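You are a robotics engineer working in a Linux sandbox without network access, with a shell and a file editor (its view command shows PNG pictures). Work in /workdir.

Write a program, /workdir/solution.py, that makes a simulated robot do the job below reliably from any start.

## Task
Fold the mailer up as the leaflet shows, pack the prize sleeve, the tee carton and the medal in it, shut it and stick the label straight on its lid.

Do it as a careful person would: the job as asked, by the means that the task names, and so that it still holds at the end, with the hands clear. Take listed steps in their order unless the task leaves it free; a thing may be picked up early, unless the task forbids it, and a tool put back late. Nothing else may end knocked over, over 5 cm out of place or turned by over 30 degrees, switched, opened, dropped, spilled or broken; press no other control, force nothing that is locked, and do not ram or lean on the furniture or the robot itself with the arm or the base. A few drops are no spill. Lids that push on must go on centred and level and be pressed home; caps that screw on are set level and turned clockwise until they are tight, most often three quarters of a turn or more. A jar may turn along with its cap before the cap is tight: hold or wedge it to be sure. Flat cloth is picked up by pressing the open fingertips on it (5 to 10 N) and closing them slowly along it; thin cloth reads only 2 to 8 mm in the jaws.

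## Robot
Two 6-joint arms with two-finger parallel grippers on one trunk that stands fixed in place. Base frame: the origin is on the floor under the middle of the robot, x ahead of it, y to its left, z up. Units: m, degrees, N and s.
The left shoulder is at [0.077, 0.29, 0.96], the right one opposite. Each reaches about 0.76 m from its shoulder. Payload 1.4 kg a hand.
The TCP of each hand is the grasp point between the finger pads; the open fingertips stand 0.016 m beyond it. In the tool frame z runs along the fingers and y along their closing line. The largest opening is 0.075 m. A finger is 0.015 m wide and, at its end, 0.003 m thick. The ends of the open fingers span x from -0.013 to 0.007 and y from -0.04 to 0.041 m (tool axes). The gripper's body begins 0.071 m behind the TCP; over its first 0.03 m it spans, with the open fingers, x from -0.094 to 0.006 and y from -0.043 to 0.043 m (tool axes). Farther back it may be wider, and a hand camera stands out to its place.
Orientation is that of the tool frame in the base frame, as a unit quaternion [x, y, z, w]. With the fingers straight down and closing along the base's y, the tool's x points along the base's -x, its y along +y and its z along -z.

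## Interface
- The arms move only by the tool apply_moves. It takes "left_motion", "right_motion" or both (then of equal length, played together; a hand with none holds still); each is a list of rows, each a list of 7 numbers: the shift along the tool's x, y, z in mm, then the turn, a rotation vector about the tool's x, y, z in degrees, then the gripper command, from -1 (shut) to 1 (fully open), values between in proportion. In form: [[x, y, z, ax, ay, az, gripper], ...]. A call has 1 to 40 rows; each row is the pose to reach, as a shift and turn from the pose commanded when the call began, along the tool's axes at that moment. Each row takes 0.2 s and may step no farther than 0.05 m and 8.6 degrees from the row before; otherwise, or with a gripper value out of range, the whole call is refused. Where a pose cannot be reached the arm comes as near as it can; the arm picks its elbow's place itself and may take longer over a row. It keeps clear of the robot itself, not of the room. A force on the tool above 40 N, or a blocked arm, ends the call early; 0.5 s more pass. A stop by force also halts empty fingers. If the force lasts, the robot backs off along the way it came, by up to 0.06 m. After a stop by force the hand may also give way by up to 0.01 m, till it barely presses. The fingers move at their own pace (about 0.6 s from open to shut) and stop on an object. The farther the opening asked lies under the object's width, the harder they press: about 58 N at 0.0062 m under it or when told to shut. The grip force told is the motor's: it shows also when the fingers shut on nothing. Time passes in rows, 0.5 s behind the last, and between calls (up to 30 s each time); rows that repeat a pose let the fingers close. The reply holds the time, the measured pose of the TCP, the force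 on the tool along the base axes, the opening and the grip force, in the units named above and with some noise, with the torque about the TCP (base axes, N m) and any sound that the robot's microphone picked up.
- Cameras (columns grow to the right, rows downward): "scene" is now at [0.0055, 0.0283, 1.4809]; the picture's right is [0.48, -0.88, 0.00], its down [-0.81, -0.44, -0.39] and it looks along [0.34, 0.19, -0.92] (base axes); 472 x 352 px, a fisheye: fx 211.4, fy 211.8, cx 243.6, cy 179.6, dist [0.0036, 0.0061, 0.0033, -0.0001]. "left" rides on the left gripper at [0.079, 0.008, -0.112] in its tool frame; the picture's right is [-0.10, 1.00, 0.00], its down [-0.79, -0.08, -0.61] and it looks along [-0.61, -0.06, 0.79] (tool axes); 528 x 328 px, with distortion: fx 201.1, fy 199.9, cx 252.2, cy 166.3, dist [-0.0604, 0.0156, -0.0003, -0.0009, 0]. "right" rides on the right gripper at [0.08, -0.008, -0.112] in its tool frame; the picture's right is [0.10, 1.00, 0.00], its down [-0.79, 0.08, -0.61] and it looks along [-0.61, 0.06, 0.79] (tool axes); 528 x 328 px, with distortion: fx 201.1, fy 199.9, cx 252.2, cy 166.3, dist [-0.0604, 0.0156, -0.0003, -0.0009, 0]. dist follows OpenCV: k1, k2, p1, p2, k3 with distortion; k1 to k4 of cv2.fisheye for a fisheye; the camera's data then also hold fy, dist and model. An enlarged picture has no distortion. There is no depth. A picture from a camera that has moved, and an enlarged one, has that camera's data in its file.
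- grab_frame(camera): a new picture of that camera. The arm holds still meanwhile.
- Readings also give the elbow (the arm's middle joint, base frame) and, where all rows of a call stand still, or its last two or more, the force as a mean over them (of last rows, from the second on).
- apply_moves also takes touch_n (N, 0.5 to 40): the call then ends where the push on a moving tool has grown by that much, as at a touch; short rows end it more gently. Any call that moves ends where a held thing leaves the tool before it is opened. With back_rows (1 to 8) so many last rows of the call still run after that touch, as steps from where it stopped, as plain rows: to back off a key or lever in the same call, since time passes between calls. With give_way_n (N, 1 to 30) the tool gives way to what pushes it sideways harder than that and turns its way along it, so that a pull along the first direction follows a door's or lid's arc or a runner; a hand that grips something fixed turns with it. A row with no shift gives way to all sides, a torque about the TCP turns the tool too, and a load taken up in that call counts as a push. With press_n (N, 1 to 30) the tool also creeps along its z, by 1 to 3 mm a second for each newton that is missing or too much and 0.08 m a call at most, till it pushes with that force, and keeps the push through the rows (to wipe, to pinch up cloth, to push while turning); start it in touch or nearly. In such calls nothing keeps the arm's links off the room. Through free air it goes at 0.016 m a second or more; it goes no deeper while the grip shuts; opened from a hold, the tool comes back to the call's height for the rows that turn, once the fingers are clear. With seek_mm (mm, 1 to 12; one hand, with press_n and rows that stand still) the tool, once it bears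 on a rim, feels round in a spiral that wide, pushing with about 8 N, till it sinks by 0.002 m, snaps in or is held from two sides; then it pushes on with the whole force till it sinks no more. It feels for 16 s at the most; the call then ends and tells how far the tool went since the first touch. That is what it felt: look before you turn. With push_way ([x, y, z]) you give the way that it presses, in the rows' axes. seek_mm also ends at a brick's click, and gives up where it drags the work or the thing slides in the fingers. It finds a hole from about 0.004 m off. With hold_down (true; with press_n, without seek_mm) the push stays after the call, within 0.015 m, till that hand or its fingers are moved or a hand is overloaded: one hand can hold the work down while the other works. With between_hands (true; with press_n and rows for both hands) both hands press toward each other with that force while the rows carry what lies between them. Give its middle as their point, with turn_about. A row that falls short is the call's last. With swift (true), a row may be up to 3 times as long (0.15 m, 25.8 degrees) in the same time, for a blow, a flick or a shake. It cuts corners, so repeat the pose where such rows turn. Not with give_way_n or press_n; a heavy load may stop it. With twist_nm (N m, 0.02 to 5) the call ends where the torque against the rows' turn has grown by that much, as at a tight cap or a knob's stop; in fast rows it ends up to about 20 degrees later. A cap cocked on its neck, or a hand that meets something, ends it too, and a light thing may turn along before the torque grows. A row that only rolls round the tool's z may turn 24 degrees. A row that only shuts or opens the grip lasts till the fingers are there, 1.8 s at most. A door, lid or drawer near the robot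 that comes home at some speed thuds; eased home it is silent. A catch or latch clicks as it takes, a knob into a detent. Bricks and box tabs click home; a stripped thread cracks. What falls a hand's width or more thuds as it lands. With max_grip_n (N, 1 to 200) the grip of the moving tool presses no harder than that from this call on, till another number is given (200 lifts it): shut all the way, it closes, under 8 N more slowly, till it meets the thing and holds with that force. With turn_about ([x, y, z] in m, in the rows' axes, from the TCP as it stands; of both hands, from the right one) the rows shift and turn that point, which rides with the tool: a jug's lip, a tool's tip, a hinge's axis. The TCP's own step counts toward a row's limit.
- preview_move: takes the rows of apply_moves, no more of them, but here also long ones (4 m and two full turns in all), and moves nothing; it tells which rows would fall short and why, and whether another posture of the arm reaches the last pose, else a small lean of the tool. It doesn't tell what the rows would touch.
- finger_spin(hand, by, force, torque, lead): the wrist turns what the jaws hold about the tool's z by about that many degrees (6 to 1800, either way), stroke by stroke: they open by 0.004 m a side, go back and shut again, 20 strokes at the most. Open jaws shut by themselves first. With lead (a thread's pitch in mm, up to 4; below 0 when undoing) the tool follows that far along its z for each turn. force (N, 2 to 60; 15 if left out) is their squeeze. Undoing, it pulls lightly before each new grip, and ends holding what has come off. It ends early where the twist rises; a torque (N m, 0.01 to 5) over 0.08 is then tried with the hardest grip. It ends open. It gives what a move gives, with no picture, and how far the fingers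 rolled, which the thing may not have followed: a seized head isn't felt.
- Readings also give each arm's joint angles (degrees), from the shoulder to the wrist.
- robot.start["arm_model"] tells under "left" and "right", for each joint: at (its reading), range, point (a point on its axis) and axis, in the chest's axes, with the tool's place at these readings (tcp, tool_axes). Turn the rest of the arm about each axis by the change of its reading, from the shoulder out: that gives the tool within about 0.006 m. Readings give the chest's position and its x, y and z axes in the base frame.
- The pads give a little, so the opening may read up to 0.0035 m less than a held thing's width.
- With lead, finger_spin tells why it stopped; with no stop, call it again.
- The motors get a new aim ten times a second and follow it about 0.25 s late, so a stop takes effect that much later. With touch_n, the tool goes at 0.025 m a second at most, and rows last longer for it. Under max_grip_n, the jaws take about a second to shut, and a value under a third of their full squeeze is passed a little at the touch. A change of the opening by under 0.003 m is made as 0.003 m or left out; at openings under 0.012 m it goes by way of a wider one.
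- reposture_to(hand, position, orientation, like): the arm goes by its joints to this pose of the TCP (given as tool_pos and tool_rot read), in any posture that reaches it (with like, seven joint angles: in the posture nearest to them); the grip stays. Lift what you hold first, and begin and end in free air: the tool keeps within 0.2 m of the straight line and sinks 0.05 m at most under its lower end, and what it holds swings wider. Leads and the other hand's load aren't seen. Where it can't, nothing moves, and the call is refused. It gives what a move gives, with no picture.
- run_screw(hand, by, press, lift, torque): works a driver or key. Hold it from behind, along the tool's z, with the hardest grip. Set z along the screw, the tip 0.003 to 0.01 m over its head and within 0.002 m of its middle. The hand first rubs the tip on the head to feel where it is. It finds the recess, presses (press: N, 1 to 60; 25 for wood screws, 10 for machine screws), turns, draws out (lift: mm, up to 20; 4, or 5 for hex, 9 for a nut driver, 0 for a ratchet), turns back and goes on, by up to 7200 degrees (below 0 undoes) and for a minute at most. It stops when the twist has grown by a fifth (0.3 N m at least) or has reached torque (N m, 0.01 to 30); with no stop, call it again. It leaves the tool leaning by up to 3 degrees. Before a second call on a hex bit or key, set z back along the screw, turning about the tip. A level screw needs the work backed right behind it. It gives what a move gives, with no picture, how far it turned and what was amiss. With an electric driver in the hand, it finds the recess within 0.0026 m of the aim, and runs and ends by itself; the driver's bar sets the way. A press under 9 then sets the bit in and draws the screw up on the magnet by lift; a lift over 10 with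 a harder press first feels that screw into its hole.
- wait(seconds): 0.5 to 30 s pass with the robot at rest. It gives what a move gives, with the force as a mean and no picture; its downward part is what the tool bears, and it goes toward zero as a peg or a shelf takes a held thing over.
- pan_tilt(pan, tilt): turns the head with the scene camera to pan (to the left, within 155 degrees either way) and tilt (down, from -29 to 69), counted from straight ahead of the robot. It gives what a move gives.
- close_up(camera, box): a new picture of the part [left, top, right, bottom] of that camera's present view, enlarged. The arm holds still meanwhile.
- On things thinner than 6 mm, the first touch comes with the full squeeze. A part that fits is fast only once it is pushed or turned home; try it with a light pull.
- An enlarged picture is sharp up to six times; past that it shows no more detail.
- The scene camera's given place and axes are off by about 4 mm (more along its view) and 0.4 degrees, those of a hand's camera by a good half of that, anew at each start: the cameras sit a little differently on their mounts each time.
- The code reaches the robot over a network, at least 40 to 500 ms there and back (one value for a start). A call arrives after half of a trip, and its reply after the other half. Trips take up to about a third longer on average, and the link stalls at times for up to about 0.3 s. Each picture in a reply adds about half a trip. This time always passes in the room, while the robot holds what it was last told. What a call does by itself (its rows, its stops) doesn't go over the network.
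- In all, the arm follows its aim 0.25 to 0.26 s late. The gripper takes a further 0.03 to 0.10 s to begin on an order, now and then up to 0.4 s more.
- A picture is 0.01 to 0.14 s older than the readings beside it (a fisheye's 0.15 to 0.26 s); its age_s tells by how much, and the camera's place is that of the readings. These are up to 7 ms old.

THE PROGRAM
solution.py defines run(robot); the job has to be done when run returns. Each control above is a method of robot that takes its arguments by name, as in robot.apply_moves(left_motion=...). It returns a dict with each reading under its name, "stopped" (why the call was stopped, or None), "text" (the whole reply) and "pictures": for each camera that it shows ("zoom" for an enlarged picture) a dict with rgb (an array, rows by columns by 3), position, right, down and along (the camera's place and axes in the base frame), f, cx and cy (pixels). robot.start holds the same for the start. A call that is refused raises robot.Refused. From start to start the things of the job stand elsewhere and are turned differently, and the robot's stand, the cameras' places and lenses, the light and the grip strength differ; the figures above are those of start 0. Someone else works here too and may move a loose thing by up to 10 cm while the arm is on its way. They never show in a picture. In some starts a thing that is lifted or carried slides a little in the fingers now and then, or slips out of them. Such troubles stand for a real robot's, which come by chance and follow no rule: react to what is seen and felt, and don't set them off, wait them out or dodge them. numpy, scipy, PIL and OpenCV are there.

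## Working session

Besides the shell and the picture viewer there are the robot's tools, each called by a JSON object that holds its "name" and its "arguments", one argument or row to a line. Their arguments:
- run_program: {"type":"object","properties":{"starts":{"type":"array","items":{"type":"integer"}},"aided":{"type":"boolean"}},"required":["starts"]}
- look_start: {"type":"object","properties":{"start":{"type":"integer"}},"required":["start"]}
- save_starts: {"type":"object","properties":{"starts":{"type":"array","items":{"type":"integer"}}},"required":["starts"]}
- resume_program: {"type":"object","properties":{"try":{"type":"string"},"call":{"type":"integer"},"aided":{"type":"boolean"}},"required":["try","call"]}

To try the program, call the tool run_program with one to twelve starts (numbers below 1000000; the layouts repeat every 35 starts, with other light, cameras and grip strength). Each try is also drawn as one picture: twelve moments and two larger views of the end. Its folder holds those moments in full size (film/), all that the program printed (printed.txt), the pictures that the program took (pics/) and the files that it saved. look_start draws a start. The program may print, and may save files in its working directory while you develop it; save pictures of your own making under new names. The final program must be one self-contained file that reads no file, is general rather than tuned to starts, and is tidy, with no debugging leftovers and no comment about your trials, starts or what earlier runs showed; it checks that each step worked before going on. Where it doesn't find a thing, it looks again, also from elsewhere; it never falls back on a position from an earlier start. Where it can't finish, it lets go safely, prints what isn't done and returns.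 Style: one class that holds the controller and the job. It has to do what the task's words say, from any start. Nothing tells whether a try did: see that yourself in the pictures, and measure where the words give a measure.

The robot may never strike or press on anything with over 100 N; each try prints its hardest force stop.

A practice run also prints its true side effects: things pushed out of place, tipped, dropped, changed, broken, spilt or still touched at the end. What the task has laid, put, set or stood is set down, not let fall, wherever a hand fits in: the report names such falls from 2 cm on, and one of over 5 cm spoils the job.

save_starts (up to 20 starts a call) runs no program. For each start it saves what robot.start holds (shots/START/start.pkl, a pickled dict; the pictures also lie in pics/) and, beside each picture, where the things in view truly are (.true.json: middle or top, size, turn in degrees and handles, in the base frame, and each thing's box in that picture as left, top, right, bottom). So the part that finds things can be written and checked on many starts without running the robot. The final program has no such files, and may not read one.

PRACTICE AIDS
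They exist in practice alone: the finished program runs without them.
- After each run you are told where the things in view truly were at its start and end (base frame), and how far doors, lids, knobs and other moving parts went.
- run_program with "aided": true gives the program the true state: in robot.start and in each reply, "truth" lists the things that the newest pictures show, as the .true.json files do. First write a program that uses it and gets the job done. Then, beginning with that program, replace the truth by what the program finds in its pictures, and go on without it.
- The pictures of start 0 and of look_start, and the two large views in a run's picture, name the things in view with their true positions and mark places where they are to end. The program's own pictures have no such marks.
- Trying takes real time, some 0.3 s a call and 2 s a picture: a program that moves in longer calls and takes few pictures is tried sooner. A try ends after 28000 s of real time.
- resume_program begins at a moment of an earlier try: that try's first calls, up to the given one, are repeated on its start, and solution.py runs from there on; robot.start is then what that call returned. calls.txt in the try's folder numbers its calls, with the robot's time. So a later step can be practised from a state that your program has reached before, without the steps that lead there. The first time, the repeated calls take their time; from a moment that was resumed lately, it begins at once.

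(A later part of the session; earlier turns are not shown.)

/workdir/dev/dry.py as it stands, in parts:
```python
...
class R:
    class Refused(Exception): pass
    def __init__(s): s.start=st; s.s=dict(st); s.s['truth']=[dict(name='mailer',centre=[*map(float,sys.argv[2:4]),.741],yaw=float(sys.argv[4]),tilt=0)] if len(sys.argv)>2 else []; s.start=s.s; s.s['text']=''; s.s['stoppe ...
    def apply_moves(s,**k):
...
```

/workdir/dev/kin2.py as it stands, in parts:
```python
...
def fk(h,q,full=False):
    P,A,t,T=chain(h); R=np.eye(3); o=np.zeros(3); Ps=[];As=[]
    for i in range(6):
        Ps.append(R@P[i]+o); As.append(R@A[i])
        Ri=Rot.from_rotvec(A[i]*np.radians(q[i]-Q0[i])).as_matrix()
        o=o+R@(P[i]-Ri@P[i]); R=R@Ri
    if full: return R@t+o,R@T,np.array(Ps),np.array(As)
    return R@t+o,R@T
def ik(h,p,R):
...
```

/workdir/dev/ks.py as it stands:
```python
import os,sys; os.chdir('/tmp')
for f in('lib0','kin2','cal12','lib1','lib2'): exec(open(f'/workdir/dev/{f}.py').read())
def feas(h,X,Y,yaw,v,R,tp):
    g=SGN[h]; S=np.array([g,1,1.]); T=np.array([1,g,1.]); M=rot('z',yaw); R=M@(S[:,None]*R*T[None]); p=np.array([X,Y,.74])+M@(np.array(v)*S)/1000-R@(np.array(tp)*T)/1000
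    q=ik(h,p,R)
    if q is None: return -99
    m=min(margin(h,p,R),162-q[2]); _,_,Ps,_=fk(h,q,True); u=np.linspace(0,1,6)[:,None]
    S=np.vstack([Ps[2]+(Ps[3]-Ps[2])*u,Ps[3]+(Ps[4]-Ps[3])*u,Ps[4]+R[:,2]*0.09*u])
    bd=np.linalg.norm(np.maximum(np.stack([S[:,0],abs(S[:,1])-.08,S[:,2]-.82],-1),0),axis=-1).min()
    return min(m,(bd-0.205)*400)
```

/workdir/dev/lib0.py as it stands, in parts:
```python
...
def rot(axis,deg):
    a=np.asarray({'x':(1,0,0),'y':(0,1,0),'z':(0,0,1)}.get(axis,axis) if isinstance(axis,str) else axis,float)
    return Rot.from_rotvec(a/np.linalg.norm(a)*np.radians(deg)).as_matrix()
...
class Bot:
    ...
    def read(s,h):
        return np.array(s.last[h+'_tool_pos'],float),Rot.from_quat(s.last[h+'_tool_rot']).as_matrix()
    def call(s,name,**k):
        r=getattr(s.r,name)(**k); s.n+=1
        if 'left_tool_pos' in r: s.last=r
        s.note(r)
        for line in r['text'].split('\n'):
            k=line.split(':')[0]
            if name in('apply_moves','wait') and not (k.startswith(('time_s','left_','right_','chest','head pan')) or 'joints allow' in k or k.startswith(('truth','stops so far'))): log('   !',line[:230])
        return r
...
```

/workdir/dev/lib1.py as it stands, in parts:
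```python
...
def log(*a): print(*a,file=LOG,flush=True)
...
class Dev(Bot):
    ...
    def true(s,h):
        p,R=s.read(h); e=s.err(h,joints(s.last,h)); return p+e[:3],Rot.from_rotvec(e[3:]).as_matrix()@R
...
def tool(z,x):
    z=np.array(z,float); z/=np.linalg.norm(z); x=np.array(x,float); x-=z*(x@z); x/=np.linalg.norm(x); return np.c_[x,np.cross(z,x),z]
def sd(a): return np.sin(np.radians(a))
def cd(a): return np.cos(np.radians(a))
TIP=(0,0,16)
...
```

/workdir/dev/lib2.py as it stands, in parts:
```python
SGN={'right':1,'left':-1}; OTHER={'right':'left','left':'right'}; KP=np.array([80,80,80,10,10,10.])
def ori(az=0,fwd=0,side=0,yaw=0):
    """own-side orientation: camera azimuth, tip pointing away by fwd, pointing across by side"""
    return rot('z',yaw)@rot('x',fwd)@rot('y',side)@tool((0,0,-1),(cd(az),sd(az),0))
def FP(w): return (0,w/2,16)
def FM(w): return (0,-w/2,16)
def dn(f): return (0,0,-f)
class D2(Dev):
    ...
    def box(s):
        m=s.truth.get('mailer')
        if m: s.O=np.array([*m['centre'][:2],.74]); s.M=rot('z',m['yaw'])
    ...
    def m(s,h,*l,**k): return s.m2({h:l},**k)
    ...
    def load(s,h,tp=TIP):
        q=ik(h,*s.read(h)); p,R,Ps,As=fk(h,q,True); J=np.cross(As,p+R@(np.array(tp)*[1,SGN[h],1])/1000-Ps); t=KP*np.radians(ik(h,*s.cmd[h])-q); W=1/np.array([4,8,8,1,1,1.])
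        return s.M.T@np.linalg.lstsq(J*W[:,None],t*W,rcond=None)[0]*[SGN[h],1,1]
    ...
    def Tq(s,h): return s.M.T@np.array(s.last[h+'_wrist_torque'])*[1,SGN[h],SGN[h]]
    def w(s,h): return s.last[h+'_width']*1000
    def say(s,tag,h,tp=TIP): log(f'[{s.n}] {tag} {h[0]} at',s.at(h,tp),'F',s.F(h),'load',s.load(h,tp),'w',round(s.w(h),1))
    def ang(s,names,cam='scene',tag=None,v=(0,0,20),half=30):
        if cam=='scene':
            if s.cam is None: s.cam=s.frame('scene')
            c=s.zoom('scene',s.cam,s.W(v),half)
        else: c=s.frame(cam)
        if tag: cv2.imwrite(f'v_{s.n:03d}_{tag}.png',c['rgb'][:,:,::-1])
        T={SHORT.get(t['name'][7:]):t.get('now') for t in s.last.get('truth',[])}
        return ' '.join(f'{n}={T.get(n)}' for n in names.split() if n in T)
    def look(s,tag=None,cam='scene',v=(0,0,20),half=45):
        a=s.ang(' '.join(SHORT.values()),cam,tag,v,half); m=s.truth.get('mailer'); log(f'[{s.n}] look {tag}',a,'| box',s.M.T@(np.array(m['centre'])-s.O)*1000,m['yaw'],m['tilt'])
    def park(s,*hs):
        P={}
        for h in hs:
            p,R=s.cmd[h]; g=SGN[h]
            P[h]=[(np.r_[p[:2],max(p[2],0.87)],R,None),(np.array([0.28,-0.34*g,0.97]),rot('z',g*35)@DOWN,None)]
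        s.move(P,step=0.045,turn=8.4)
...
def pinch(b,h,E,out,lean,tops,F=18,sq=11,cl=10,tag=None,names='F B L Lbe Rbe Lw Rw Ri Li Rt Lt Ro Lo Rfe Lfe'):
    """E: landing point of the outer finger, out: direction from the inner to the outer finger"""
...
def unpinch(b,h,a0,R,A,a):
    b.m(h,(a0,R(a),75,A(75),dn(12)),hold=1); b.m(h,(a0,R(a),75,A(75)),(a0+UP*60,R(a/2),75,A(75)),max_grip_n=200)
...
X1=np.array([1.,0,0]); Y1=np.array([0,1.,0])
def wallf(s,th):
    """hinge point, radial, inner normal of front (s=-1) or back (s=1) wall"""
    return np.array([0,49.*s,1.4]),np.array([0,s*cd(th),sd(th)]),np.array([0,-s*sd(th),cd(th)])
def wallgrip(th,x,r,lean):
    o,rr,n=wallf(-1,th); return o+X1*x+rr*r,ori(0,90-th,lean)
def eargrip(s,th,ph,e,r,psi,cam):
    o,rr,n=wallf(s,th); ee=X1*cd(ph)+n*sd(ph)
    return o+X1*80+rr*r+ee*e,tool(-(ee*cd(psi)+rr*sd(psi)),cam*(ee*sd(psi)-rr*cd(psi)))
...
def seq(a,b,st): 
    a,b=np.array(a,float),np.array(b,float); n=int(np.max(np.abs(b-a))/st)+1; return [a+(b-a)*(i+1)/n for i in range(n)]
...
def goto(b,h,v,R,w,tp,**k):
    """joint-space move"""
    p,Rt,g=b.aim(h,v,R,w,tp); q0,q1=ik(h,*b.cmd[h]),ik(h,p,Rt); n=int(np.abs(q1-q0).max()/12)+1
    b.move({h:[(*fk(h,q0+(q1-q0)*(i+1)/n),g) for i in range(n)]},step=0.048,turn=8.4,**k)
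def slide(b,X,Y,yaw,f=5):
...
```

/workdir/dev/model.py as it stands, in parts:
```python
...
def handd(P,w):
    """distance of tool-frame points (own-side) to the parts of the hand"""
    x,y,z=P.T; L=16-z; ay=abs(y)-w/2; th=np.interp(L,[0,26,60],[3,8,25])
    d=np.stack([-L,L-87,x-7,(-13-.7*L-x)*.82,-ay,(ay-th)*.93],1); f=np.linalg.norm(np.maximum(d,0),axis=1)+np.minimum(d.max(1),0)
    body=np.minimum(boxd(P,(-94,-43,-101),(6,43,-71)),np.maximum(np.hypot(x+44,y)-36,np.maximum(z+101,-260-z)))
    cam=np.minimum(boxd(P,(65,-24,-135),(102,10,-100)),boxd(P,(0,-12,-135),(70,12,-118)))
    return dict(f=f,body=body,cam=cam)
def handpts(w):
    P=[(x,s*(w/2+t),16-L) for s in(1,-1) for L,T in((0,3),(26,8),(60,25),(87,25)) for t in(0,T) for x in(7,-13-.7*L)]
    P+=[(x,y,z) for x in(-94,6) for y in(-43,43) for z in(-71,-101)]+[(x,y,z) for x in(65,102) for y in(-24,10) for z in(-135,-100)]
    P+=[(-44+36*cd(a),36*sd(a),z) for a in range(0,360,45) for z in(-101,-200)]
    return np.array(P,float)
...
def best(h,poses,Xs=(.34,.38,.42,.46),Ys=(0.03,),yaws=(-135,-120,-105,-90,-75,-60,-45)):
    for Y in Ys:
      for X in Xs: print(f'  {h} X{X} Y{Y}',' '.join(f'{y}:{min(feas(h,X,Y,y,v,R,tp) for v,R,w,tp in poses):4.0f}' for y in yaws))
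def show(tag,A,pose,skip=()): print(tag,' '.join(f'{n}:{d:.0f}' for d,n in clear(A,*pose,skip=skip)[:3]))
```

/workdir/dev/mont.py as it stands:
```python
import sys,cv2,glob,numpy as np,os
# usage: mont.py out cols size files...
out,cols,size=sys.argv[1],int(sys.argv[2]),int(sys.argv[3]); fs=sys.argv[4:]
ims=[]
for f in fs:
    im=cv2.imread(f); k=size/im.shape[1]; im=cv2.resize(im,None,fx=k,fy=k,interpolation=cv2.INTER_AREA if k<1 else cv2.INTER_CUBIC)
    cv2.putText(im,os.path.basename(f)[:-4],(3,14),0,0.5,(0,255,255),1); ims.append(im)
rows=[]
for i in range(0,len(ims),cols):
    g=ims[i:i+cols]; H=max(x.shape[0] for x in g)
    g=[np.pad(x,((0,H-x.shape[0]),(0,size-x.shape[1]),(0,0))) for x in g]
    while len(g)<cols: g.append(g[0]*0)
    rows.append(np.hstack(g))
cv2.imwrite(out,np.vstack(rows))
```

{"name": "run_program", "arguments": {
  "starts": [12],
  "aided": true
}}

```text
start 12: the program ran to its end; ended at 96 s after 55 calls; force stops 0; side effects: none; picture: runs/045_start12/film.png
truly, at the start (base frame, m): mailer middle [0.384, 0.056, 0.741], turned -91.0 degrees; prize sleeve middle [0.609, 0.286, 0.761], turned -170.0 degrees; mailer inside top [0.388, 0.056, 0.743], turned -91.0 degrees; tee carton middle [0.455, 0.383, 0.749], turned 111.0 degrees; medal middle [0.355, -0.209, 0.749], turned -172.0 degrees; label middle [0.602, -0.17, 0.804], turned -97.0 degrees; mailer right front ear middle [0.307, -0.044, 0.741], turned to -0.0 degrees (shut 90.0, open 0.0); mailer right outer wall middle [0.383, -0.056, 0.741], turned to -0.0 degrees (shut 90.0, open 0.0); mailer right wall top middle [0.383, -0.088, 0.741], turned to -0.0 degrees (shut 90.0, open 0.0); mailer front wall middle [0.307, 0.057, 0.741], turned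 to 0.0 degrees (shut 90.0, open 0.0); mailer right inner wall middle [0.382, -0.119, 0.741], turned to -0.0 degrees (shut 90.0, open 0.0); mailer right back ear middle [0.459, -0.046, 0.741], turned to 0.0 degrees (shut 90.0, open 0.0); mailer left front ear middle [0.309, 0.158, 0.741], turned to -0.0 degrees (shut 90.0, open 0.0); mailer back wall middle [0.462, 0.055, 0.741], turned to -0.0 degrees (shut 90.0, open 0.0); mailer left outer wall middle [0.385, 0.168, 0.741], turned to -0.0 degrees (shut 90.0, open 0.0); mailer right lid wing middle [0.537, -0.038, 0.741], turned to 0.0 degrees (shut 90.0, open 0.0)
truly, at the end (base frame, m): mailer middle [0.407, 0.067, 0.742], turned -51.0 degrees; prize sleeve middle [0.609, 0.29, 0.761], turned -175.0 degrees; mailer inside top [0.411, 0.069, 0.743], turned -51.0 degrees; tee carton middle [0.455, 0.383, 0.749], turned 111.0 degrees; medal middle [0.355, -0.209, 0.749], turned -172.0 degrees; label middle [0.602, -0.17, 0.804], turned -97.0 degrees; mailer front wall middle [0.348, 0.019, 0.748], turned to 13.0 degrees (shut 90.0, open 0.0); mailer left front ear middle [0.286, 0.099, 0.748], turned to 0.0 degrees (shut 90.0, open 0.0); mailer left outer wall middle [0.338, 0.154, 0.742], turned to 0.2 degrees (shut 90.0, open 0.0); mailer right front ear middle [0.412, -0.059, 0.748], turned to 0.0 degrees (shut 90.0, open 0.0); mailer right outer wall middle [0.477, -0.021, 0.742], turned to 0.6 degrees (shut 90.0, open 0.0); mailer back wall middle [0.468, 0.115, 0.742], turned to 0.0 degrees (shut 90.0, open 0.0); mailer left back ear middle [0.404, 0.193, 0.742], turned to -0.0 degrees (shut 90.0, open 0.0); mailer right wall top middle [0.497, -0.046, 0.742], turned to 0.1 degrees (shut 90.0, open 0.0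); mailer right back ear middle [0.53, 0.035, 0.742], turned to 0.6 degrees (shut 90.0, open 0.0); mailer right inner wall middle [0.516, -0.07, 0.742], turned to 0.1 degrees (shut 90.0, open 0.0)
truly, parts that move: mailer right front ear turns from 90 (shut) to 0 (open) degrees: -0 at the start, -0 to -0 on the way, 0 at the end; mailer right outer wall turns from 90 (shut) to 0 (open) degrees: -0 at the start, -0 to 0.6 on the way, 0.6 at the end; mailer right wall top turns from 90 (shut) to 0 (open) degrees: -0 at the start, -0 to 0.1 on the way, 0.1 at the end; mailer front wall turns from 90 (shut) to 0 (open) degrees: 0 at the start, 0 to 36.6 on the way, 13 at the end; mailer right inner wall turns from 90 (shut) to 0 (open) degrees: -0 at the start, -0 to 0.1 on the way, 0.1 at the end; mailer right back ear turns from 90 (shut) to 0 (open) degrees: 0 at the start, 0 to 0.6 on the way, 0.6 at the end; mailer left front ear turns from 90 (shut) to 0 (open) degrees: -0 at the start, -0 to -0 on the way, 0 at the end; mailer back wall turns from 90 (shut) to 0 (open) degrees: -0 at the start, -0 to -0 on the way, 0 at the end
```

```bash
cd /workdir; dev/lg 3 400 | cut -c1-220
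```

```text
[5] slid l at [166.2 386.    0.1] F [0.6 3.4 4.8] load [-0.8 -2.4 -4.7] w 0.0
   want [165.4 384.    0.1]
[5] slid r at [ 21.5 460.7   2.6] F [ 2.1 -2.6  3.9] load [-1.1  2.1 -5.5] w 0.0
   want [ 22.5 458.    2.6]
[7] look slide | box [-7.5 26.9  2. ] -52.0 0
[0.4 0.1 0.7]
[10] slid l at [170.7 424.1   0.1] F [0.1 2.3 5.9] load [-0.3 -1.7 -3.8] w 0.0
   want [170.3 416.3  -0.3]
[10] slid r at [ 29.2 420.3   2.2] F [ 0.6 -1.6  5.1] load [ 0.1  1.1 -6.2] w 0.0
   want [ 29.5 424.    2.5]
[12] look slide | box [0. 0. 2.] -52.0 0
[0.4 0.1 0.7]
[26] look None F=6.5 | box [-0.4 -2.2  2. ] -52.0 0
[38] look None F=8.6 | box [-0.6 -0.8  2. ] -52.0 0
[50] look None F=13.0 | box [-4.6  2.3  2. ] -51.0 0
   ! left hand out of reach, approached as far as the arm can: row 9 (row 9: the arm would meet the robot's body; short by 0.019 m and 5.0 degrees)
   ! left hand out of reach, approached as far as the arm can: row 1 (row 1: the arm would meet the robot's body; short by 0.005 m and 1.0 degrees)
[52] under l at [  41.8 -120.9   32.1] F [0.9 1.  0.4] load [-0.  0.  0.] w 40.0
F=13.0
   ! left hand out of reach, approached as far as the arm can: row 1 (row 1: the arm would meet the robot's body; short by 0.006 m and 1.0 degrees)
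[54] grip l at [  41.7 -108.    47.5] F [1.  1.  0.4] load [-0.  0.  0.] w 33.0
[55] look grip F=13.0 | box [0. 0. 2.] -51.0 0
```

```bash
cd /workdir; sed -i 's/(bd-0.205)\*400/(bd-0.210)*400/' dev/ks.py; cat > /tmp/a.py <<'E'
exec(open('/workdir/dev/model.py').read())
for x,lean in((40,0),(40,10),(-35,10),(-35,20),(-35,30)):
  P=[(*wallgrip(th,x,30,lean),2,TIP) for th in (32,60,90,120,145)]+[((x,-118,12),ori(0,58,lean),40,FP(40))]; print(x,lean)
  best('left',P,Xs=(.38,.41,.44,.47),Ys=(0.05,),yaws=(-75,-60,-50,-40,-30,-20))
E
python3 /tmp/a.py; python3 - <<'E'
import json,glob,numpy as np
for s in range(35):
  T={}
  for f in glob.glob(f'/workdir/shots/{s}/pics/*.true.json'):
    for t in json.load(open(f))['things']: T[t['name']]=t
  g=lambda n:(f"{T[n]['centre'][0]:.2f},{T[n]['centre'][1]:.2f},{T[n]['yaw']:.0f}" if n in T else '-')
  print(s,'|'.join(g(n) for n in('mailer','label block','medal','prize sleeve','tee carton')),end='   ' if s%2==0 else '\n')
E
```

```text
40 0
  left X0.38 Y0.05 -75: -99 -60: -19 -50:  -7 -40: -13 -30: -99 -20: -99
  left X0.41 Y0.05 -75: -99 -60: -99 -50:  -6 -40: -17 -30: -99 -20: -99
  left X0.44 Y0.05 -75: -99 -60: -99 -50: -99 -40: -99 -30: -99 -20: -99
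  left X0.47 Y0.05 -75: -99 -60: -99 -50: -99 -40: -99 -30: -99 -20: -99
40 10
  left X0.38 Y0.05 -75: -34 -60: -27 -50: -18 -40:  -4 -30: -99 -20: -99
  left X0.41 Y0.05 -75: -99 -60: -15 -50:  -6 -40:   8 -30: -99 -20: -99
  left X0.44 Y0.05 -75: -99 -60: -99 -50:   4 -40:  13 -30: -99 -20: -99
  left X0.47 Y0.05 -75: -99 -60: -99 -50: -99 -40:  14 -30: -99 -20: -99
-35 10
  left X0.38 Y0.05 -75: -99 -60: -99 -50:   6 -40: -99 -30: -99 -20: -99
  left X0.41 Y0.05 -75: -99 -60: -99 -50: -99 -40: -99 -30: -99 -20: -99
  left X0.44 Y0.05 -75: -99 -60: -99 -50: -99 -40: -99 -30: -99 -20: -99
  left X0.47 Y0.05 -75: -99 -60: -99 -50: -99 -40: -99 -30: -99 -20: -99
-35 20
  left X0.38 Y0.05 -75: -99 -60: -18 -50:  -5 -40:  12 -30: -99 -20: -99
  left X0.41 Y0.05 -75: -99 -60:  -7 -50:   7 -40:  22 -30: -99 -20: -99
  left X0.44 Y0.05 -75: -99 -60: -99 -50:  10 -40:  24 -30: -99 -20: -99
  left X0.47 Y0.05 -75: -99 -60: -99 -50: -99 -40:  17 -30: -99 -20: -99
-35 30
  left X0.38 Y0.05 -75: -31 -60: -23 -50: -13 -40:   1 -30:  17 -20: -99
  left X0.41 Y0.05 -75: -99 -60: -11 -50:  -2 -40:  12 -30:  22 -20: -99
  left X0.44 Y0.05 -75: -99 -60:  -0 -50:  10 -40:  24 -30:  23 -20: -99
  left X0.47 Y0.05 -75: -99 -60: -99 -50:  20 -40:  28 -30:  16 -20: -99
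0 0.49,-0.03,128|-|0.49,-0.26,179|0.71,0.24,170|0.38,0.28,98   1 0.47,-0.14,-121|-|0.40,-0.40,-145|0.57,0.14,-54|0.49,0.31,155
2 0.34,-0.04,-121|-|0.36,-0.31,-132|0.50,0.20,161|0.36,0.20,-77   3 0.35,-0.04,-68|0.43,-0.30,-83|0.25,-0.32,-64|0.52,0.25,-86|0.34,0.26,36
4 0.46,0.08,-84|-|0.41,-0.29,-82|0.50,0.41,-88|0.37,0.35,-21   5 0.44,-0.03,-118|-|0.44,-0.37,32|0.47,0.28,95|0.58,0.20,141
6 0.34,-0.06,-104|-|0.35,-0.38,-11|0.49,0.18,120|0.31,0.23,-32   7 0.38,-0.10,-99|-|0.36,-0.38,-53|0.42,0.26,2|0.64,0.12,-128
8 0.37,0.00,-124|-|0.36,-0.26,25|0.41,0.29,-46|0.31,0.27,76   9 0.40,0.16,-106|-|0.48,-0.19,-67|0.57,0.39,134|0.41,0.44,-138
10 0.49,0.07,135|-|0.51,-0.36,-42|0.61,0.37,-116|0.44,0.30,-179   11 0.44,-0.03,75|-|0.49,-0.34,23|0.53,0.30,-23|0.38,0.38,-15
12 0.38,0.06,-91|-|0.35,-0.21,-172|0.61,0.29,-170|0.46,0.38,111   13 0.34,-0.01,-122|-|0.35,-0.39,73|0.47,0.21,9|0.46,0.30,-25
14 0.39,-0.00,-107|-|0.47,-0.38,171|0.56,0.27,-150|0.43,0.38,-124   15 0.39,-0.04,-105|-|0.35,-0.28,-20|0.54,0.20,38|0.36,0.21,92
16 0.37,-0.08,-77|-|0.37,-0.32,81|0.61,0.16,-25|0.32,0.28,15   17 0.47,0.06,16|-|0.41,-0.27,116|0.58,0.36,58|0.41,0.44,-123
18 0.38,0.04,-82|-|0.42,-0.30,108|0.42,0.39,-83|0.51,0.30,-19   19 0.33,0.19,-114|-|0.32,-0.23,-148|0.48,0.35,77|0.59,0.30,104
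20 0.31,-0.00,-60|0.41,-0.26,-89|0.25,-0.21,25|0.48,0.32,125|0.58,0.18,-106   21 0.46,-0.06,-129|-|0.44,-0.42,148|0.54,0.24,-96|0.64,0.23,119
22 0.38,0.13,-83|-|0.49,-0.10,171|0.52,0.43,109|0.42,0.44,-29   23 0.42,0.09,-104|-|0.40,-0.23,-63|0.64,0.24,55|0.43,0.39,-22
24 0.38,0.16,-79|-|0.39,-0.20,170|0.64,0.32,171|0.49,0.42,-131   25 0.32,0.04,-108|-|0.30,-0.24,-46|0.51,0.25,112|0.36,0.30,-141
26 0.49,0.10,55|-|0.46,-0.23,72|0.48,0.33,-128|0.32,0.35,-156   27 0.39,0.02,-72|0.58,-0.18,-61|0.43,-0.30,-150|0.58,0.21,-176|0.44,0.25,-17
28 0.45,0.03,-75|-|0.52,-0.27,23|0.77,0.34,171|0.51,0.38,-82   29 0.36,-0.07,-121|-|0.45,-0.32,-150|0.58,0.19,-126|0.37,0.23,141
30 0.27,0.04,-91|-|0.26,-0.24,-134|0.47,0.28,7|0.31,0.34,149   31 0.35,-0.11,-91|-|0.34,-0.37,175|0.28,0.18,-85|0.43,0.14,-21
32 0.45,0.11,-113|-|0.47,-0.22,93|0.49,0.45,21|0.41,0.31,-16   33 0.39,0.07,-110|-|0.33,-0.28,-27|0.59,0.22,-58|0.34,0.38,-19
34 0.46,0.01,-56|-|0.40,-0.31,105|0.38,0.27,103|0.55,0.30,-50   
```

```bash
cd /workdir; cat >> dev/lib2.py <<'E'
def setf(b,x,y,yaw): b.O=np.array([x,y,.74]); b.M=rot('z',yaw)
def shift(b,h,name,X,Y,yaw,z):
    """item frame: long axis along y"""
    t=b.truth[name]; x,y=t['centre'][:2]; rad=np.degrees(np.arctan2(y+.3*SGN[h],x-.06)); a=(t['yaw']-rad+90)%180-90+rad-90; O,M=b.O,b.M
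    R=ori(-90,15,0); setf(b,x,y,a); goto(b,h,(0,0,110),R,70,TIP); b.m(h,((0,0,z),R,70,TIP),hold=1); b.m(h,((0,0,z),R,0,TIP),hold=5,max_grip_n=10); b.say('item',h)
    b.m(h,((0,0,z+30),R,0,TIP)); setf(b,X,Y,yaw); b.m(h,((0,0,z+30),R,0,TIP),((0,0,z+5),R,0,TIP)); b.m(h,((0,0,z),R,0,TIP,dn(1)),hold=2,step=0.004)
    b.m(h,((0,0,z),R,70,TIP),hold=2); b.m(h,((0,0,120),R,70,TIP),max_grip_n=200); b.O,b.M=O,M
E
cat > dev/e32.py <<'E'
def run(robot):
    b=D2(robot); h,o='left','right'; b.dz={'left':0,'right':-3}
    b.call('pan_tilt',pan=0,tilt=60); b.park(h,'right'); b.look(); 
    shift(b,h,'tee carton',.36,.46,-70,6); shift(b,h,'prize sleeve',.50,.46,-70,20); b.park(h); b.look(); b.box()
    for i in range(1):
        slide(b,0.43,0.06,-34); b.look('slide',h); b.box(); log(b.O)
    b.park('right')
    goto(b,h,(40,-80,80),ori(0,0,15),75,TIP)
    for tops in((3,10,18,23),(4,12,18,24),(4,14,22,28),(4,14,22,30)):
        a0,Rp,A=pinch(b,h,(35,-111),(0,-1),15,tops,F=20,sq=15,cl=8)
        unpinch(b,h,a0,Rp,A,tops[-1]); b.look(None,h); b.box()
    ln=22; R=lambda th:ori(0,90-th,ln); B=FP(40); x=-32
    arc=lambda a,r:(x,-49-r*cd(a),1.4+r*sd(a))
    b.m(h,((x,-125,60),R(45),40,B),((x,-118,12),R(34),40,B)); b.m(h,((x,-112,4),R(34),40,B),((x,-82,4),R(34),40,B),step=0.007,hold=1); b.say('under',h,B); log(b.ang('F',h,'under'))
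    b.m(h,(arc(34,32),R(34),0,TIP),step=0.008,hold=2); b.say('grip',h); b.look('grip',h)
    if not 0.1<b.w(h)<5: return
    def rotate(a0,a1,r,f=5):
        b.m(h,*[(arc(a,r),R(a),0,TIP,dn(f)) for a in seq(a0,a1,6)],hold=2)
        b.say(f'rot{a1}',h); log('   Tq',b.Tq(h)*100,b.ang('F B',h,f'r{a1}'))
    rotate(34,45,32,3); rotate(45,65,32,4); rotate(65,100,32,6); rotate(100,148,32,7); rotate(148,120,32,5); rotate(120,85,32,2)
    b.m(h,(arc(85,32),R(85),30,TIP),(arc(85,90),R(85),30,TIP)); b.look('rest',h); b.look('end')
E
dev/mk e32; python3 - <<'E'
s=open('/workdir/dev/dry.py').read()
if 'things' not in s:
    s=s.replace("s.start=s.s;","s.s['truth']+=[t for f in __import__('glob').glob(f'/workdir/shots/{sys.argv[1]}/pics/*.true.json') for t in __import__('json').load(open(f))['things'] if not t['name'].startswith('mailer')]; s.start=s.s;")
    open('/workdir/dev/dry.py','w').write(s)
E
python3 dev/dry.py 12 .43 .06 -38; grep -E 'NO IK|LIMIT' /tmp/log.txt | head -5
```

```text
NO IK left [604.9 285.3 865.5]Traceback (most recent call last):
  File "/workdir/dev/dry.py", line 32, in <module>
    r=R(); G['run'](r); print('calls',r.n,'time',round(r.t))
           ~~~~~~~~^^^
  File "<string>", line 355, in run
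  File "<string>", line 349, in shift
  File "<string>", line 330, in goto
TypeError: unsupported operand type(s) for -: 'NoneType' and 'float'
```

```bash
cd /workdir; sed -i 's/R=ori(-90,15,0); setf(b,x,y,a); goto(b,h,(0,0,110),R,70,TIP)/R=ori(-90,28,0); setf(b,x,y,a); goto(b,h,(0,-20,90),R,70,TIP)/; s/b.m(h,((0,0,120),R,70,TIP),max_grip_n=200)/b.m(h,((0,0,100),R,70,TIP),max_grip_n=200)/' dev/lib2.py; sed -i "s/'tee carton',.36,.46,-70/'tee carton',.40,.47,-65/; s/'prize sleeve',.50,.46,-70/'prize sleeve',.53,.44,-70/" dev/e32.py; dev/mk e32;  python3 dev/dry.py 12 .43 .06 -38; grep -E 'NO IK|LIMIT' /tmp/log.txt | head -5
```

```text
calls 97 time 133
```

{"name": "run_program", "arguments": {
  "starts": [12],
  "aided": true
}}

```text
start 12: the program ran to its end; ended at 165 s after 97 calls; force stops 0; side effects: none; picture: runs/046_start12/film.png
truly, at the start (base frame, m): mailer middle [0.384, 0.056, 0.741], turned -91.0 degrees; prize sleeve middle [0.609, 0.286, 0.761], turned -170.0 degrees; mailer inside top [0.388, 0.056, 0.743], turned -91.0 degrees; tee carton middle [0.455, 0.383, 0.749], turned 111.0 degrees; medal middle [0.355, -0.209, 0.749], turned -172.0 degrees; label middle [0.602, -0.17, 0.804], turned -97.0 degrees; mailer right front ear middle [0.307, -0.044, 0.741], turned to -0.0 degrees (shut 90.0, open 0.0); mailer right outer wall middle [0.383, -0.056, 0.741], turned to -0.0 degrees (shut 90.0, open 0.0); mailer right wall top middle [0.383, -0.088, 0.741], turned to -0.0 degrees (shut 90.0, open 0.0); mailer front wall middle [0.307, 0.057, 0.741], turned to 0.0 degrees (shut 90.0, open 0.0); mailer right inner wall middle [0.382, -0.119, 0.741], turned to -0.0 degrees (shut 90.0, open 0.0); mailer right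 back ear middle [0.459, -0.046, 0.741], turned to 0.0 degrees (shut 90.0, open 0.0); mailer left front ear middle [0.309, 0.158, 0.741], turned to -0.0 degrees (shut 90.0, open 0.0); mailer back wall middle [0.462, 0.055, 0.741], turned to -0.0 degrees (shut 90.0, open 0.0); mailer left outer wall middle [0.385, 0.168, 0.741], turned to -0.0 degrees (shut 90.0, open 0.0); mailer right lid wing middle [0.537, -0.038, 0.741], turned to 0.0 degrees (shut 90.0, open 0.0)
truly, at the end (base frame, m): mailer middle [0.428, 0.06, 0.742], turned -38.0 degrees; prize sleeve middle [0.525, 0.44, 0.761], turned -160.0 degrees; mailer inside top [0.431, 0.063, 0.743], turned -38.0 degrees; tee carton middle [0.443, 0.406, 0.749], turned 116.0 degrees; medal middle [0.355, -0.209, 0.749], turned -172.0 degrees; label middle [0.602, -0.17, 0.804], turned -97.0 degrees; mailer front wall middle [0.394, 0.016, 0.769], turned to 75.2 degrees (shut 90.0, open 0.0); mailer right front ear middle [0.474, -0.046, 0.768], turned to -1.1 degrees (shut 90.0, open 0.0); mailer left front ear middle [0.314, 0.077, 0.768], turned to -1.1 degrees (shut 90.0, open 0.0); mailer right outer wall middle [0.517, -0.008, 0.742], turned to 0.1 degrees (shut 90.0, open 0.0); mailer right wall top middle [0.542, -0.028, 0.742], turned to 0.0 degrees (shut 90.0, open 0.0); mailer back wall middle [0.476, 0.122, 0.742], turned to -0.0 degrees (shut 90.0, open 0.0); mailer left outer wall middle [0.34, 0.129, 0.742], turned to 0.1 degrees (shut 90.0, open 0.0); mailer right back ear middle [0.555, 0.059, 0.742], turned to 0.7 degrees (shut 90.0, open 0.0); mailer right inner wall middle [0.567, -0.047, 0.742], turned to -0.0 degrees (shut 90.0, open 0.0); mailer left wall top middle [0.314, 0.148, 0.742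], turned to 0.0 degrees (shut 90.0, open 0.0)
truly, parts that move: mailer right front ear turns from 90 (shut) to 0 (open) degrees: -0 at the start, -10.2 to -0 on the way, -1.1 at the end; mailer right outer wall turns from 90 (shut) to 0 (open) degrees: -0 at the start, -0 to 0.8 on the way, 0.1 at the end; mailer right wall top turns from 90 (shut) to 0 (open) degrees: -0 at the start, -0 to -0 on the way, 0 at the end; mailer front wall turns from 90 (shut) to 0 (open) degrees: 0 at the start, 0 to 142.6 on the way, 75.2 at the end; mailer right inner wall turns from 90 (shut) to 0 (open) degrees: -0 at the start, -0 to -0 on the way, -0 at the end; mailer right back ear turns from 90 (shut) to 0 (open) degrees: 0 at the start, 0 to 0.7 on the way, 0.7 at the end; mailer left front ear turns from 90 (shut) to 0 (open) degrees: -0 at the start, -10.2 to -0 on the way, -1.1 at the end; mailer back wall turns from 90 (shut) to 0 (open) degrees: -0 at the start, -0 to 1.5 on the way, -0 at the end
```

```bash
cd /workdir; dev/lg 3 400 | cut -c1-200
```

```text
[4] look None | box [0. 0. 1.] -91.0 0
[7] item l at [ 0.4 -0.7 14.8] F [-1.   0.1  3. ] load [ 0.9  0.9 -4.6] w 0.0
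[15] item l at [-1.1 -0.1 21.3] F [-0.5 -1.4  0. ] load [ 0.1  0.2 -0.4] w 42.3
[22] look None | box [0. 0. 1.] -91.0 0
[25] slid l at [161.9 390.8   0.3] F [0.7 2.1 4.6] load [-1.4 -1.7 -5.3] w 0.0
   want [162.  389.8  -0.2]
[25] slid r at [ 13.3 491.7   2.6] F [ 1.5 -3.7  3.9] load [-0.9  1.6 -4.8] w 0.0
   want [ 16.2 486.6   2.3]
[27] look slide | box [-6.8 44.9  2. ] -38.0 0
[0.4 0.1 0.7]
[41] look None F=6.6 | box [ 0.4 -2.2  2. ] -38.0 0
[53] look None F=8.6 | box [-0.8 -0.6  2. ] -38.0 0
[65] look None F=11.4 | box [-0.8 -0.6  2. ] -38.0 0
[77] look None F=16.2 | box [-0.2 -1.4  2. ] -38.0 0
[79] under l at [-30.3 -85.2   1.3] F [-0.  -0.2  0.2] load [-0.   0.9 -0.3] w 39.9
F=16.2
[81] grip l at [-31.  -74.9  22.5] F [1.4 0.8 1.1] load [ 0.2  0.2 -0.5] w 2.5
[82] look grip F=31.8 | box [-0.9  4.4  4. ] -37.0 2
[83] rot45 l at [-30.1 -71.1  22.1] F [-1.3 -0.7  1.9] load [ 0.3  0.3 -4.1] w 2.5
   Tq [30.6 11.6 -1. ] F=42.6
[85] rot65 l at [-31.1 -61.5  29.6] F [-1.4 -0.6  3.9] load [ 0.1 -0.1 -5.3] w 2.5
   Tq [24.1 12.9 -6. ] F=62.3
[87] rot100 l at [-31.  -39.8  33.5] F [ 0.2 -0.2  3.9] load [-0.1 -0.8 -5.9] w 2.5
   Tq [12.8 18.  -7. ] F=97.5
[89] rot148 l at [-32.1 -16.3  18.9] F [ 1.9 -1.2  8.3] load [-0.3 -0.9 -5.3] w 2.7
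   Tq [ 42.5 -15.4  13. ] F=142.3
[91] rot120 l at [-32.8 -27.8  28.7] F [-0.5  1.5  5.2] load [-0.2 -1.1 -5.9] w 2.5
   Tq [-2.2 18.2 -6. ] F=119.4
[93] rot85 l at [-33.2 -50.9  34.4] F [1.3 0.2 0.2] load [ 0.4 -0.1 -2. ] w 2.5
   Tq [ 6.4 11.5 -0. ] F=84.8
[96] look rest F=75.2 | box [1.7 2.6 2. ] -38.0 0
[97] look end F=75.2 | box [1.7 2.6 2. ] -38.0 0
```

```bash
cd /workdir; ls runs/046_start12/film | head -20; sed -n 1,12p runs/046_start12/calls.txt; python3 dev/mont.py t.png 2 600 $(ls runs/046_start12/film/*.png | head -2)
```

```text
00_0s.png
01_15s.png
02_26s.png
03_44s.png
04_57s.png
05_69s.png
06_81s.png
07_96s.png
08_111s.png
09_132s.png
10_148s.png
11_165s.png
1 1.4 s pan_tilt
2 3.8 s apply_moves
3 4.0 s grab_frame
4 4.2 s close_up
5 7.0 s apply_moves
6 8.4 s apply_moves
7 14.7 s apply_moves
8 15.8 s apply_moves
9 19.1 s apply_moves
10 20.8 s apply_moves
11 22.0 s apply_moves
12 23.5 s apply_moves
```

View /workdir/t.png

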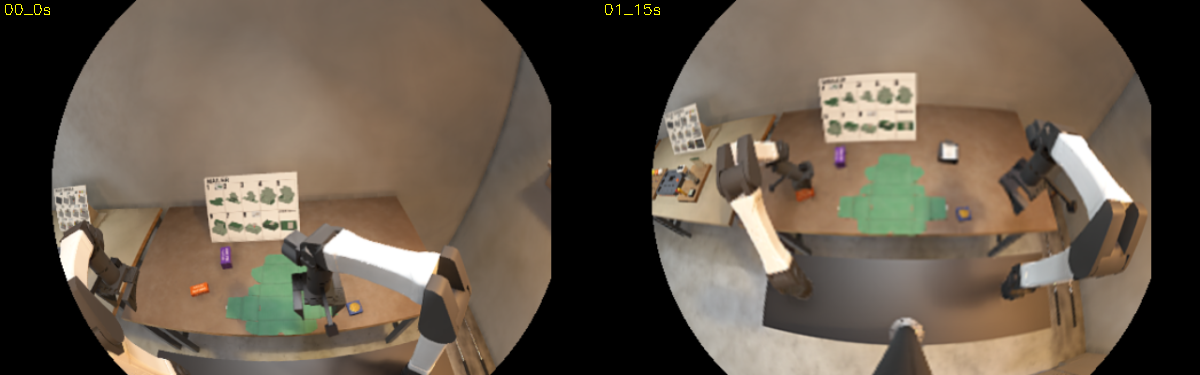

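```bash
cd /workdir; cat >> dev/model.py <<'E'
def world(h,X,Y,yaw,v,R,w,tp):
    g=SGN[h]; S=np.array([g,1,1.]); T=np.array([1,g,1.]); M=rot('z',yaw); R=M@(S[:,None]*R*T[None])
    return np.array([X,Y,.74])*1000+M@(np.array(v)*S)-R@(np.array(tp)*T),R
def armdist(B,pl,pr):
    D={}
    for h,po in(('left',pl),('right',pr)):
        p,R=world(h,*B,*po); q=ik(h,p/1000,R)
        if q is None: return -99
        Ps=fk(h,q,True)[2]*1000; u=np.linspace(0,1,8)[:,None]; T=np.array([1,SGN[h],1])
        H=handpts(po[2]); H=np.vstack([H,(H+np.roll(H,1,0))/2])
        D[h]=(p,R,T,po[2],(H*T)@R.T+p,np.vstack([Ps[2]+(Ps[3]-Ps[2])*u,Ps[3]+(Ps[4]-Ps[3])*u]))
    d=np.linalg.norm(D['left'][5][:,None]-D['right'][5][None],axis=-1).min()-85
    for a,c in(('left','right'),('right','left')):
        p,R,T,w=D[a][:4]; d=min(d,*(x.min() for x in handd((D[c][4]-p)@R*T,w).values()),*(x.min()-42 for x in handd((D[c][5]-p)@R*T,w).values()))
    return d
E
cat > /tmp/a.py <<'E'
exec(open('/workdir/dev/model.py').read())
for B in((.43,.06,-38),(.42,.04,-60),(.41,.03,-90)):
 for h in('left','right'):
  o=OTHER[h]
  for psi in(90,75):
    P=[(*eargrip(-1,80,ph,27,33,psi,-1),2,TIP) for ph in(0,20,60,100,150)]
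    res=[]
    for az in(-90,-45,0):
      for fw in(-15,0,20):
        for sd_ in(10,25,40):
          H=((135,10,2),ori(az,fw,sd_),40,TIP); f=feas(o,*B,H[0],H[1],TIP)
          if f>5: res.append((min(f*3,min(armdist(B,*((p,H) if h=='left' else (H,p))) for p in P)),az,fw,sd_))
    res.sort(reverse=True); print(B,h,psi,[round(feas(h,*B,v,R,tp)) for v,R,w,tp in P],[tuple(round(x) for x in r) for r in res[:3]])
E
python3 /tmp/a.py
```

```text
(0.43, 0.06, -38) left 90 [-52, -47, 0, 41, 40] [(35, -45, 20, 10), (17, 0, 20, 10)]
(0.43, 0.06, -38) left 75 [-54, -41, 9, 42, 19] [(7, -45, 20, 10), (-6, 0, 20, 10)]
(0.43, 0.06, -38) right 90 [42, 37, 28, 32, 44] [(95, -90, -15, 10), (79, -90, 0, 10), (75, -45, -15, 10)]
(0.43, 0.06, -38) right 75 [26, -99, -99, -99, 34] [(-99, 0, 20, 25), (-99, 0, 20, 10), (-99, 0, 0, 25)]
(0.42, 0.04, -60) left 90 [-41, -17, 27, 51, 46] [(108, -90, 20, 40), (86, -90, 20, 25), (85, -45, 20, 40)]
(0.42, 0.04, -60) left 75 [-35, -9, 35, 38, 22] [(82, -90, 20, 40), (60, -90, 20, 25), (58, -45, 20, 40)]
(0.42, 0.04, -60) right 90 [33, 52, 46, 44, 49] [(110, -90, -15, 25), (100, -45, -15, 40), (100, -90, -15, 40)]
(0.42, 0.04, -60) right 75 [40, 42, 20, 11, 30] [(96, -90, -15, 40), (87, -45, -15, 40), (81, -90, -15, 25)]
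(0.41, 0.03, -90) left 90 [4, 25, 50, 54, 54] [(122, -90, -15, 40), (115, -90, 0, 40), (115, -45, -15, 40)]
(0.41, 0.03, -90) left 75 [13, 34, 46, 32, 31] [(96, -90, -15, 40), (87, -45, -15, 40), (87, -90, 0, 40)]
(0.41, 0.03, -90) right 90 [-6, 16, 54, 48, 47] [(115, -90, 0, 40), (109, -45, -15, 40), (108, -90, 20, 40)]
(0.41, 0.03, -90) right 75 [2, 24, 43, 26, 21] [(96, -90, -15, 40), (87, -45, -15, 40), (87, -90, 0, 40)]
```

```bash
cd /workdir; cat > /tmp/a.py <<'E'
exec(open('/workdir/dev/model.py').read())
B=(.41,.03,-90); h='right'
for psi in(100,110):
  for ph in(0,20,45,70,95,120,150):
    p=(*eargrip(-1,80,ph,29,33,psi,-1),2,TIP); H=((135,0,2),ori(-90,20,40),40,TIP)
    show(f'psi{psi} ph{ph} feas {feas(h,*B,p[0],p[1],TIP):.0f} arm {armdist(B,H,p):.0f}',dict(F=80,B=82,Rfe=ph),p,('Rfe',))
show('holder',dict(F=80,B=82),H,('Ro','Rt','Ri')); print(feas(h,*B,H[0],H[1],TIP))
for th in(60,):
 for ph in(0,50,90,120,145):
    p=(*eargrip(1,th,ph,30,32,38,1),2,TIP)
    show(f'back th{th} ph{ph} feas {feas(h,*B,p[0],p[1],TIP):.0f} arm {armdist(B,H,p):.0f}',dict(F=80,B=th,Rbe=ph),p,('Rbe',))
p=(*eargrip(1,140,0,32,30,38,1),2,TIP); show('over',dict(F=80,B=140),p,('Rbe','Rw'))
E
python3 /tmp/a.py
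```

```text
psi100 ph0 feas -11 arm 144 f-F:16 f-Ro:30 table:32
psi100 ph20 feas 10 arm 153 f-F:16 f-Ro:31 table:33
psi100 ph45 feas 36 arm 183 f-F:16 f-Ro:32 f-O:34
psi100 ph70 feas 55 arm 182 f-F:16 body-L:29 body-Rw:29
psi100 ph95 feas 57 arm 156 f-F:15 f-O:34 f-Ro:34
psi100 ph120 feas 59 arm 139 f-F:9 body-L:29 body-T:29
psi100 ph150 feas 59 arm 122 f-F:-0 f-O:31 table:34
psi110 ph0 feas -18 arm 121 f-F:11 f-Ro:29 table:31
psi110 ph20 feas 4 arm 134 f-F:11 f-Ro:29 table:32
psi110 ph45 feas 31 arm 173 f-F:11 f-Ro:31 f-O:33
psi110 ph70 feas 48 arm 178 f-F:11 f-Ro:32 f-O:33
psi110 ph95 feas 46 arm 156 f-F:10 f-O:33 f-Ro:33
psi110 ph120 feas 46 arm 149 f-F:4 f-O:32 f-Ro:34
psi110 ph150 feas 46 arm 143 f-F:-2 f-O:30 table:33
holder table:-14 f-Rfe:33 f-O:34
38.3300381173469
back th60 ph0 feas 12 arm 226 f-Rw:-0 table:9 body-Rw:19
back th60 ph50 feas 61 arm 191 f-Rw:18 f-B:25 body-Rw:30
back th60 ph90 feas 58 arm 168 f-B:25 f-L:26 f-Rw:26
back th60 ph120 feas 20 arm 122 body-T:12 body-L:15 f-B:18
back th60 ph145 feas -99 arm -99 body-T:-8 body-L:-6 f-L:3
over table:7 f-Ro:11 f-Rfe:12
```

```bash
cd /workdir; cat >> dev/lib2.py <<'E'
def wing(th,ph,e,r,psi,cam,L=0):
    o,rr,n=wallf(1,th); o=o+rr*57.3; _,rr,n=wallf(1,th+L); ee=X1*cd(ph)+n*sd(ph)
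    return o+X1*72+rr*r+ee*e,tool(-(ee*cd(psi)+rr*sd(psi)),cam*(ee*sd(psi)-rr*cd(psi)))
E
cat > /tmp/a.py <<'E'
exec(open('/workdir/dev/model.py').read())
Y=(-150,-135,-120,-105,-90,-75,-60,-45)
for psi in(18,):
  for th,ph in((0,40),(30,45),(60,40),(90,10),(115,0),(142,0)):
    pose=(*wing(th,ph,25,52,psi,1),2,TIP)
    if th==0: pose=(pose[0]*[1,1,0]+[16,0,4],pose[1],36,FM(36))
    show(f'psi{psi} th{th} ph{ph}',dict(F=82,B=th,Rw=ph),pose,('Rw',))
    best('right',[pose],Xs=(.37,.42),Ys=(-0.06,.03),yaws=Y)
E
python3 /tmp/a.py
```

```text
psi18 th0 ph40 table:-1 f-L:32 f-T:45
  right X0.37 Y-0.06 -150:  19 -135:  36 -120:  36 -105:  13 -90: -99 -75: -99 -60: -99 -45: -99
  right X0.42 Y-0.06 -150:  30 -135:  36 -120:  36 -105: -99 -90: -99 -75: -99 -60: -99 -45: -99
  right X0.37 Y0.03 -150:  11 -135:  36 -120:  37 -105:  32 -90: -99 -75: -99 -60: -99 -45: -99
  right X0.42 Y0.03 -150:  23 -135:  40 -120:  37 -105: -99 -90: -99 -75: -99 -60: -99 -45: -99
psi18 th30 ph45 f-L:24 f-T:39 f-B:49
  right X0.37 Y-0.06 -150:   4 -135:  21 -120:  40 -105:  49 -90:  42 -75:   8 -60: -99 -45: -99
  right X0.42 Y-0.06 -150:  15 -135:  33 -120:  54 -105:  49 -90:  24 -75: -99 -60: -99 -45: -99
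  right X0.37 Y0.03 -150:   7 -135:  21 -120:  40 -105:  54 -90:  49 -75: -99 -60: -99 -45: -99
  right X0.42 Y0.03 -150:  18 -135:  34 -120:  54 -105:  53 -90:  21 -75: -99 -60: -99 -45: -99
psi18 th60 ph40 f-L:24 f-T:40 f-B:49
  right X0.37 Y-0.06 -150:  -6 -135:  -1 -120:   9 -105:  24 -90:  41 -75:  37 -60:  34 -45:   7
  right X0.42 Y-0.06 -150:   3 -135:   9 -120:  21 -105:  36 -90:  43 -75:  37 -60:  27 -45: -99
  right X0.37 Y0.03 -150:   9 -135:   8 -120:  15 -105:  27 -90:  43 -75:  43 -60:  37 -45: -99
  right X0.42 Y0.03 -150:  15 -135:  17 -120:  26 -105:  39 -90:  51 -75:  42 -60:  23 -45: -99
psi18 th90 ph10 f-L:24 f-T:41 f-Rbe:48
  right X0.37 Y-0.06 -150: -21 -135: -18 -120:  -7 -105:  11 -90:  17 -75:  12 -60: -16 -45: -99
  right X0.42 Y-0.06 -150: -12 -135:  -7 -120:   5 -105:  23 -90:  18 -75:  12 -60: -99 -45: -99
  right X0.37 Y0.03 -150:  -4 -135:  -8 -120:  -2 -105:  11 -90:  27 -75:  18 -60:  11 -45: -99
  right X0.42 Y0.03 -150:   2 -135:   1 -120:   9 -105:  23 -90:  26 -75:  17 -60: -99 -45: -99
psi18 th115 ph0 f-L:24 table:41 f-T:41
  right X0.37 Y-0.06 -150: -16 -135: -24 -120: -18 -105:  -3 -90:  15 -75: -31 -60: -54 -45: -59
  right X0.42 Y-0.06 -150: -10 -135: -13 -120:  -7 -105:   8 -90:  15 -75: -30 -60: -54 -45: -99
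  right X0.37 Y0.03 -150: -17 -135:  -7 -120:  -9 -105:  -1 -90:  14 -75:  15 -60: -30 -45: -99
  right X0.42 Y0.03 -150:  -2 -135:  -0 -120:   1 -105:  10 -90:  24 -75:  14 -60: -33 -45: -99
psi18 th142 ph0 f-Rfe:16 f-F:21 table:23
  right X0.37 Y-0.06 -150: -43 -135: -51 -120: -81 -105: -55 -90:  -2 -75: -60 -60: -33 -45: -25
  right X0.42 Y-0.06 -150: -25 -135: -42 -120: -52 -105: -26 -90:   9 -75: -60 -60: -34 -45: -48
  right X0.37 Y0.03 -150: -43 -135: -37 -120: -36 -105: -41 -90: -16 -75:  13 -60: -59 -45: -35
  right X0.42 Y0.03 -150: -26 -135: -22 -120: -26 -105: -23 -90:   0 -75:  12 -60: -61 -45: -40
```

```bash
cd /workdir; cat > /tmp/a.py <<'E'
exec(open('/workdir/dev/model.py').read())
Y=(-150,-142,-135,-120,-105,-90)
P=[]
for psi,th,ph in((10,0,38),(10,0,110),(38,0,65)):
    pose=(*eargrip(1,th,ph,26,28,psi,1),2,TIP)
    if ph<40: pose=(np.array([130,75,4.]),pose[1],36,FM(36))
    show(f'psi{psi} th{th} ph{ph}',dict(F=82,B=th,Rbe=ph*(ph>40)),pose,('Rbe',))
    best('right',[pose],Xs=(.39,.43),Ys=(-0.12,-.04),yaws=Y)
E
python3 /tmp/a.py
```

```text
psi10 th0 ph38 table:0 f-Ro:17 f-Rt:22
  right X0.39 Y-0.12 -150:   1 -142:  13 -135:  24 -120:  35 -105:  36 -90:   5
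  right X0.43 Y-0.12 -150:   9 -142:  21 -135:  33 -120:  35 -105:  29 -90: -99
  right X0.39 Y-0.04 -150:  -5 -142:   5 -135:  14 -120:  37 -105:  35 -90:  22
  right X0.43 Y-0.04 -150:   4 -142:  14 -135:  24 -120:  37 -105:  35 -90: -99
psi10 th0 ph110 f-B:22 table:22 f-L:29
  right X0.39 Y-0.12 -150:  23 -142:  20 -135:  17 -120:  11 -105:   5 -90:  -2
  right X0.43 Y-0.12 -150:  16 -142:  11 -135:   7 -120:  -5 -105: -99 -90: -99
  right X0.39 Y-0.04 -150:  21 -142:  16 -135:  12 -120:   2 -105: -99 -90: -99
  right X0.43 Y-0.04 -150:  13 -142:   7 -135:   0 -120: -99 -105: -99 -90: -99
psi38 th0 ph65 table:16 f-Rw:20 f-B:20
  right X0.39 Y-0.12 -150:  46 -142:  39 -135:  29 -120:   7 -105: -99 -90: -99
  right X0.43 Y-0.12 -150:  45 -142:  33 -135:  22 -120: -13 -105: -99 -90: -99
  right X0.39 Y-0.04 -150:  40 -142:  44 -135:  41 -120:  16 -105: -99 -90: -99
  right X0.43 Y-0.04 -150:  44 -142:  44 -135:  33 -120:   1 -105: -99 -90: -99
```

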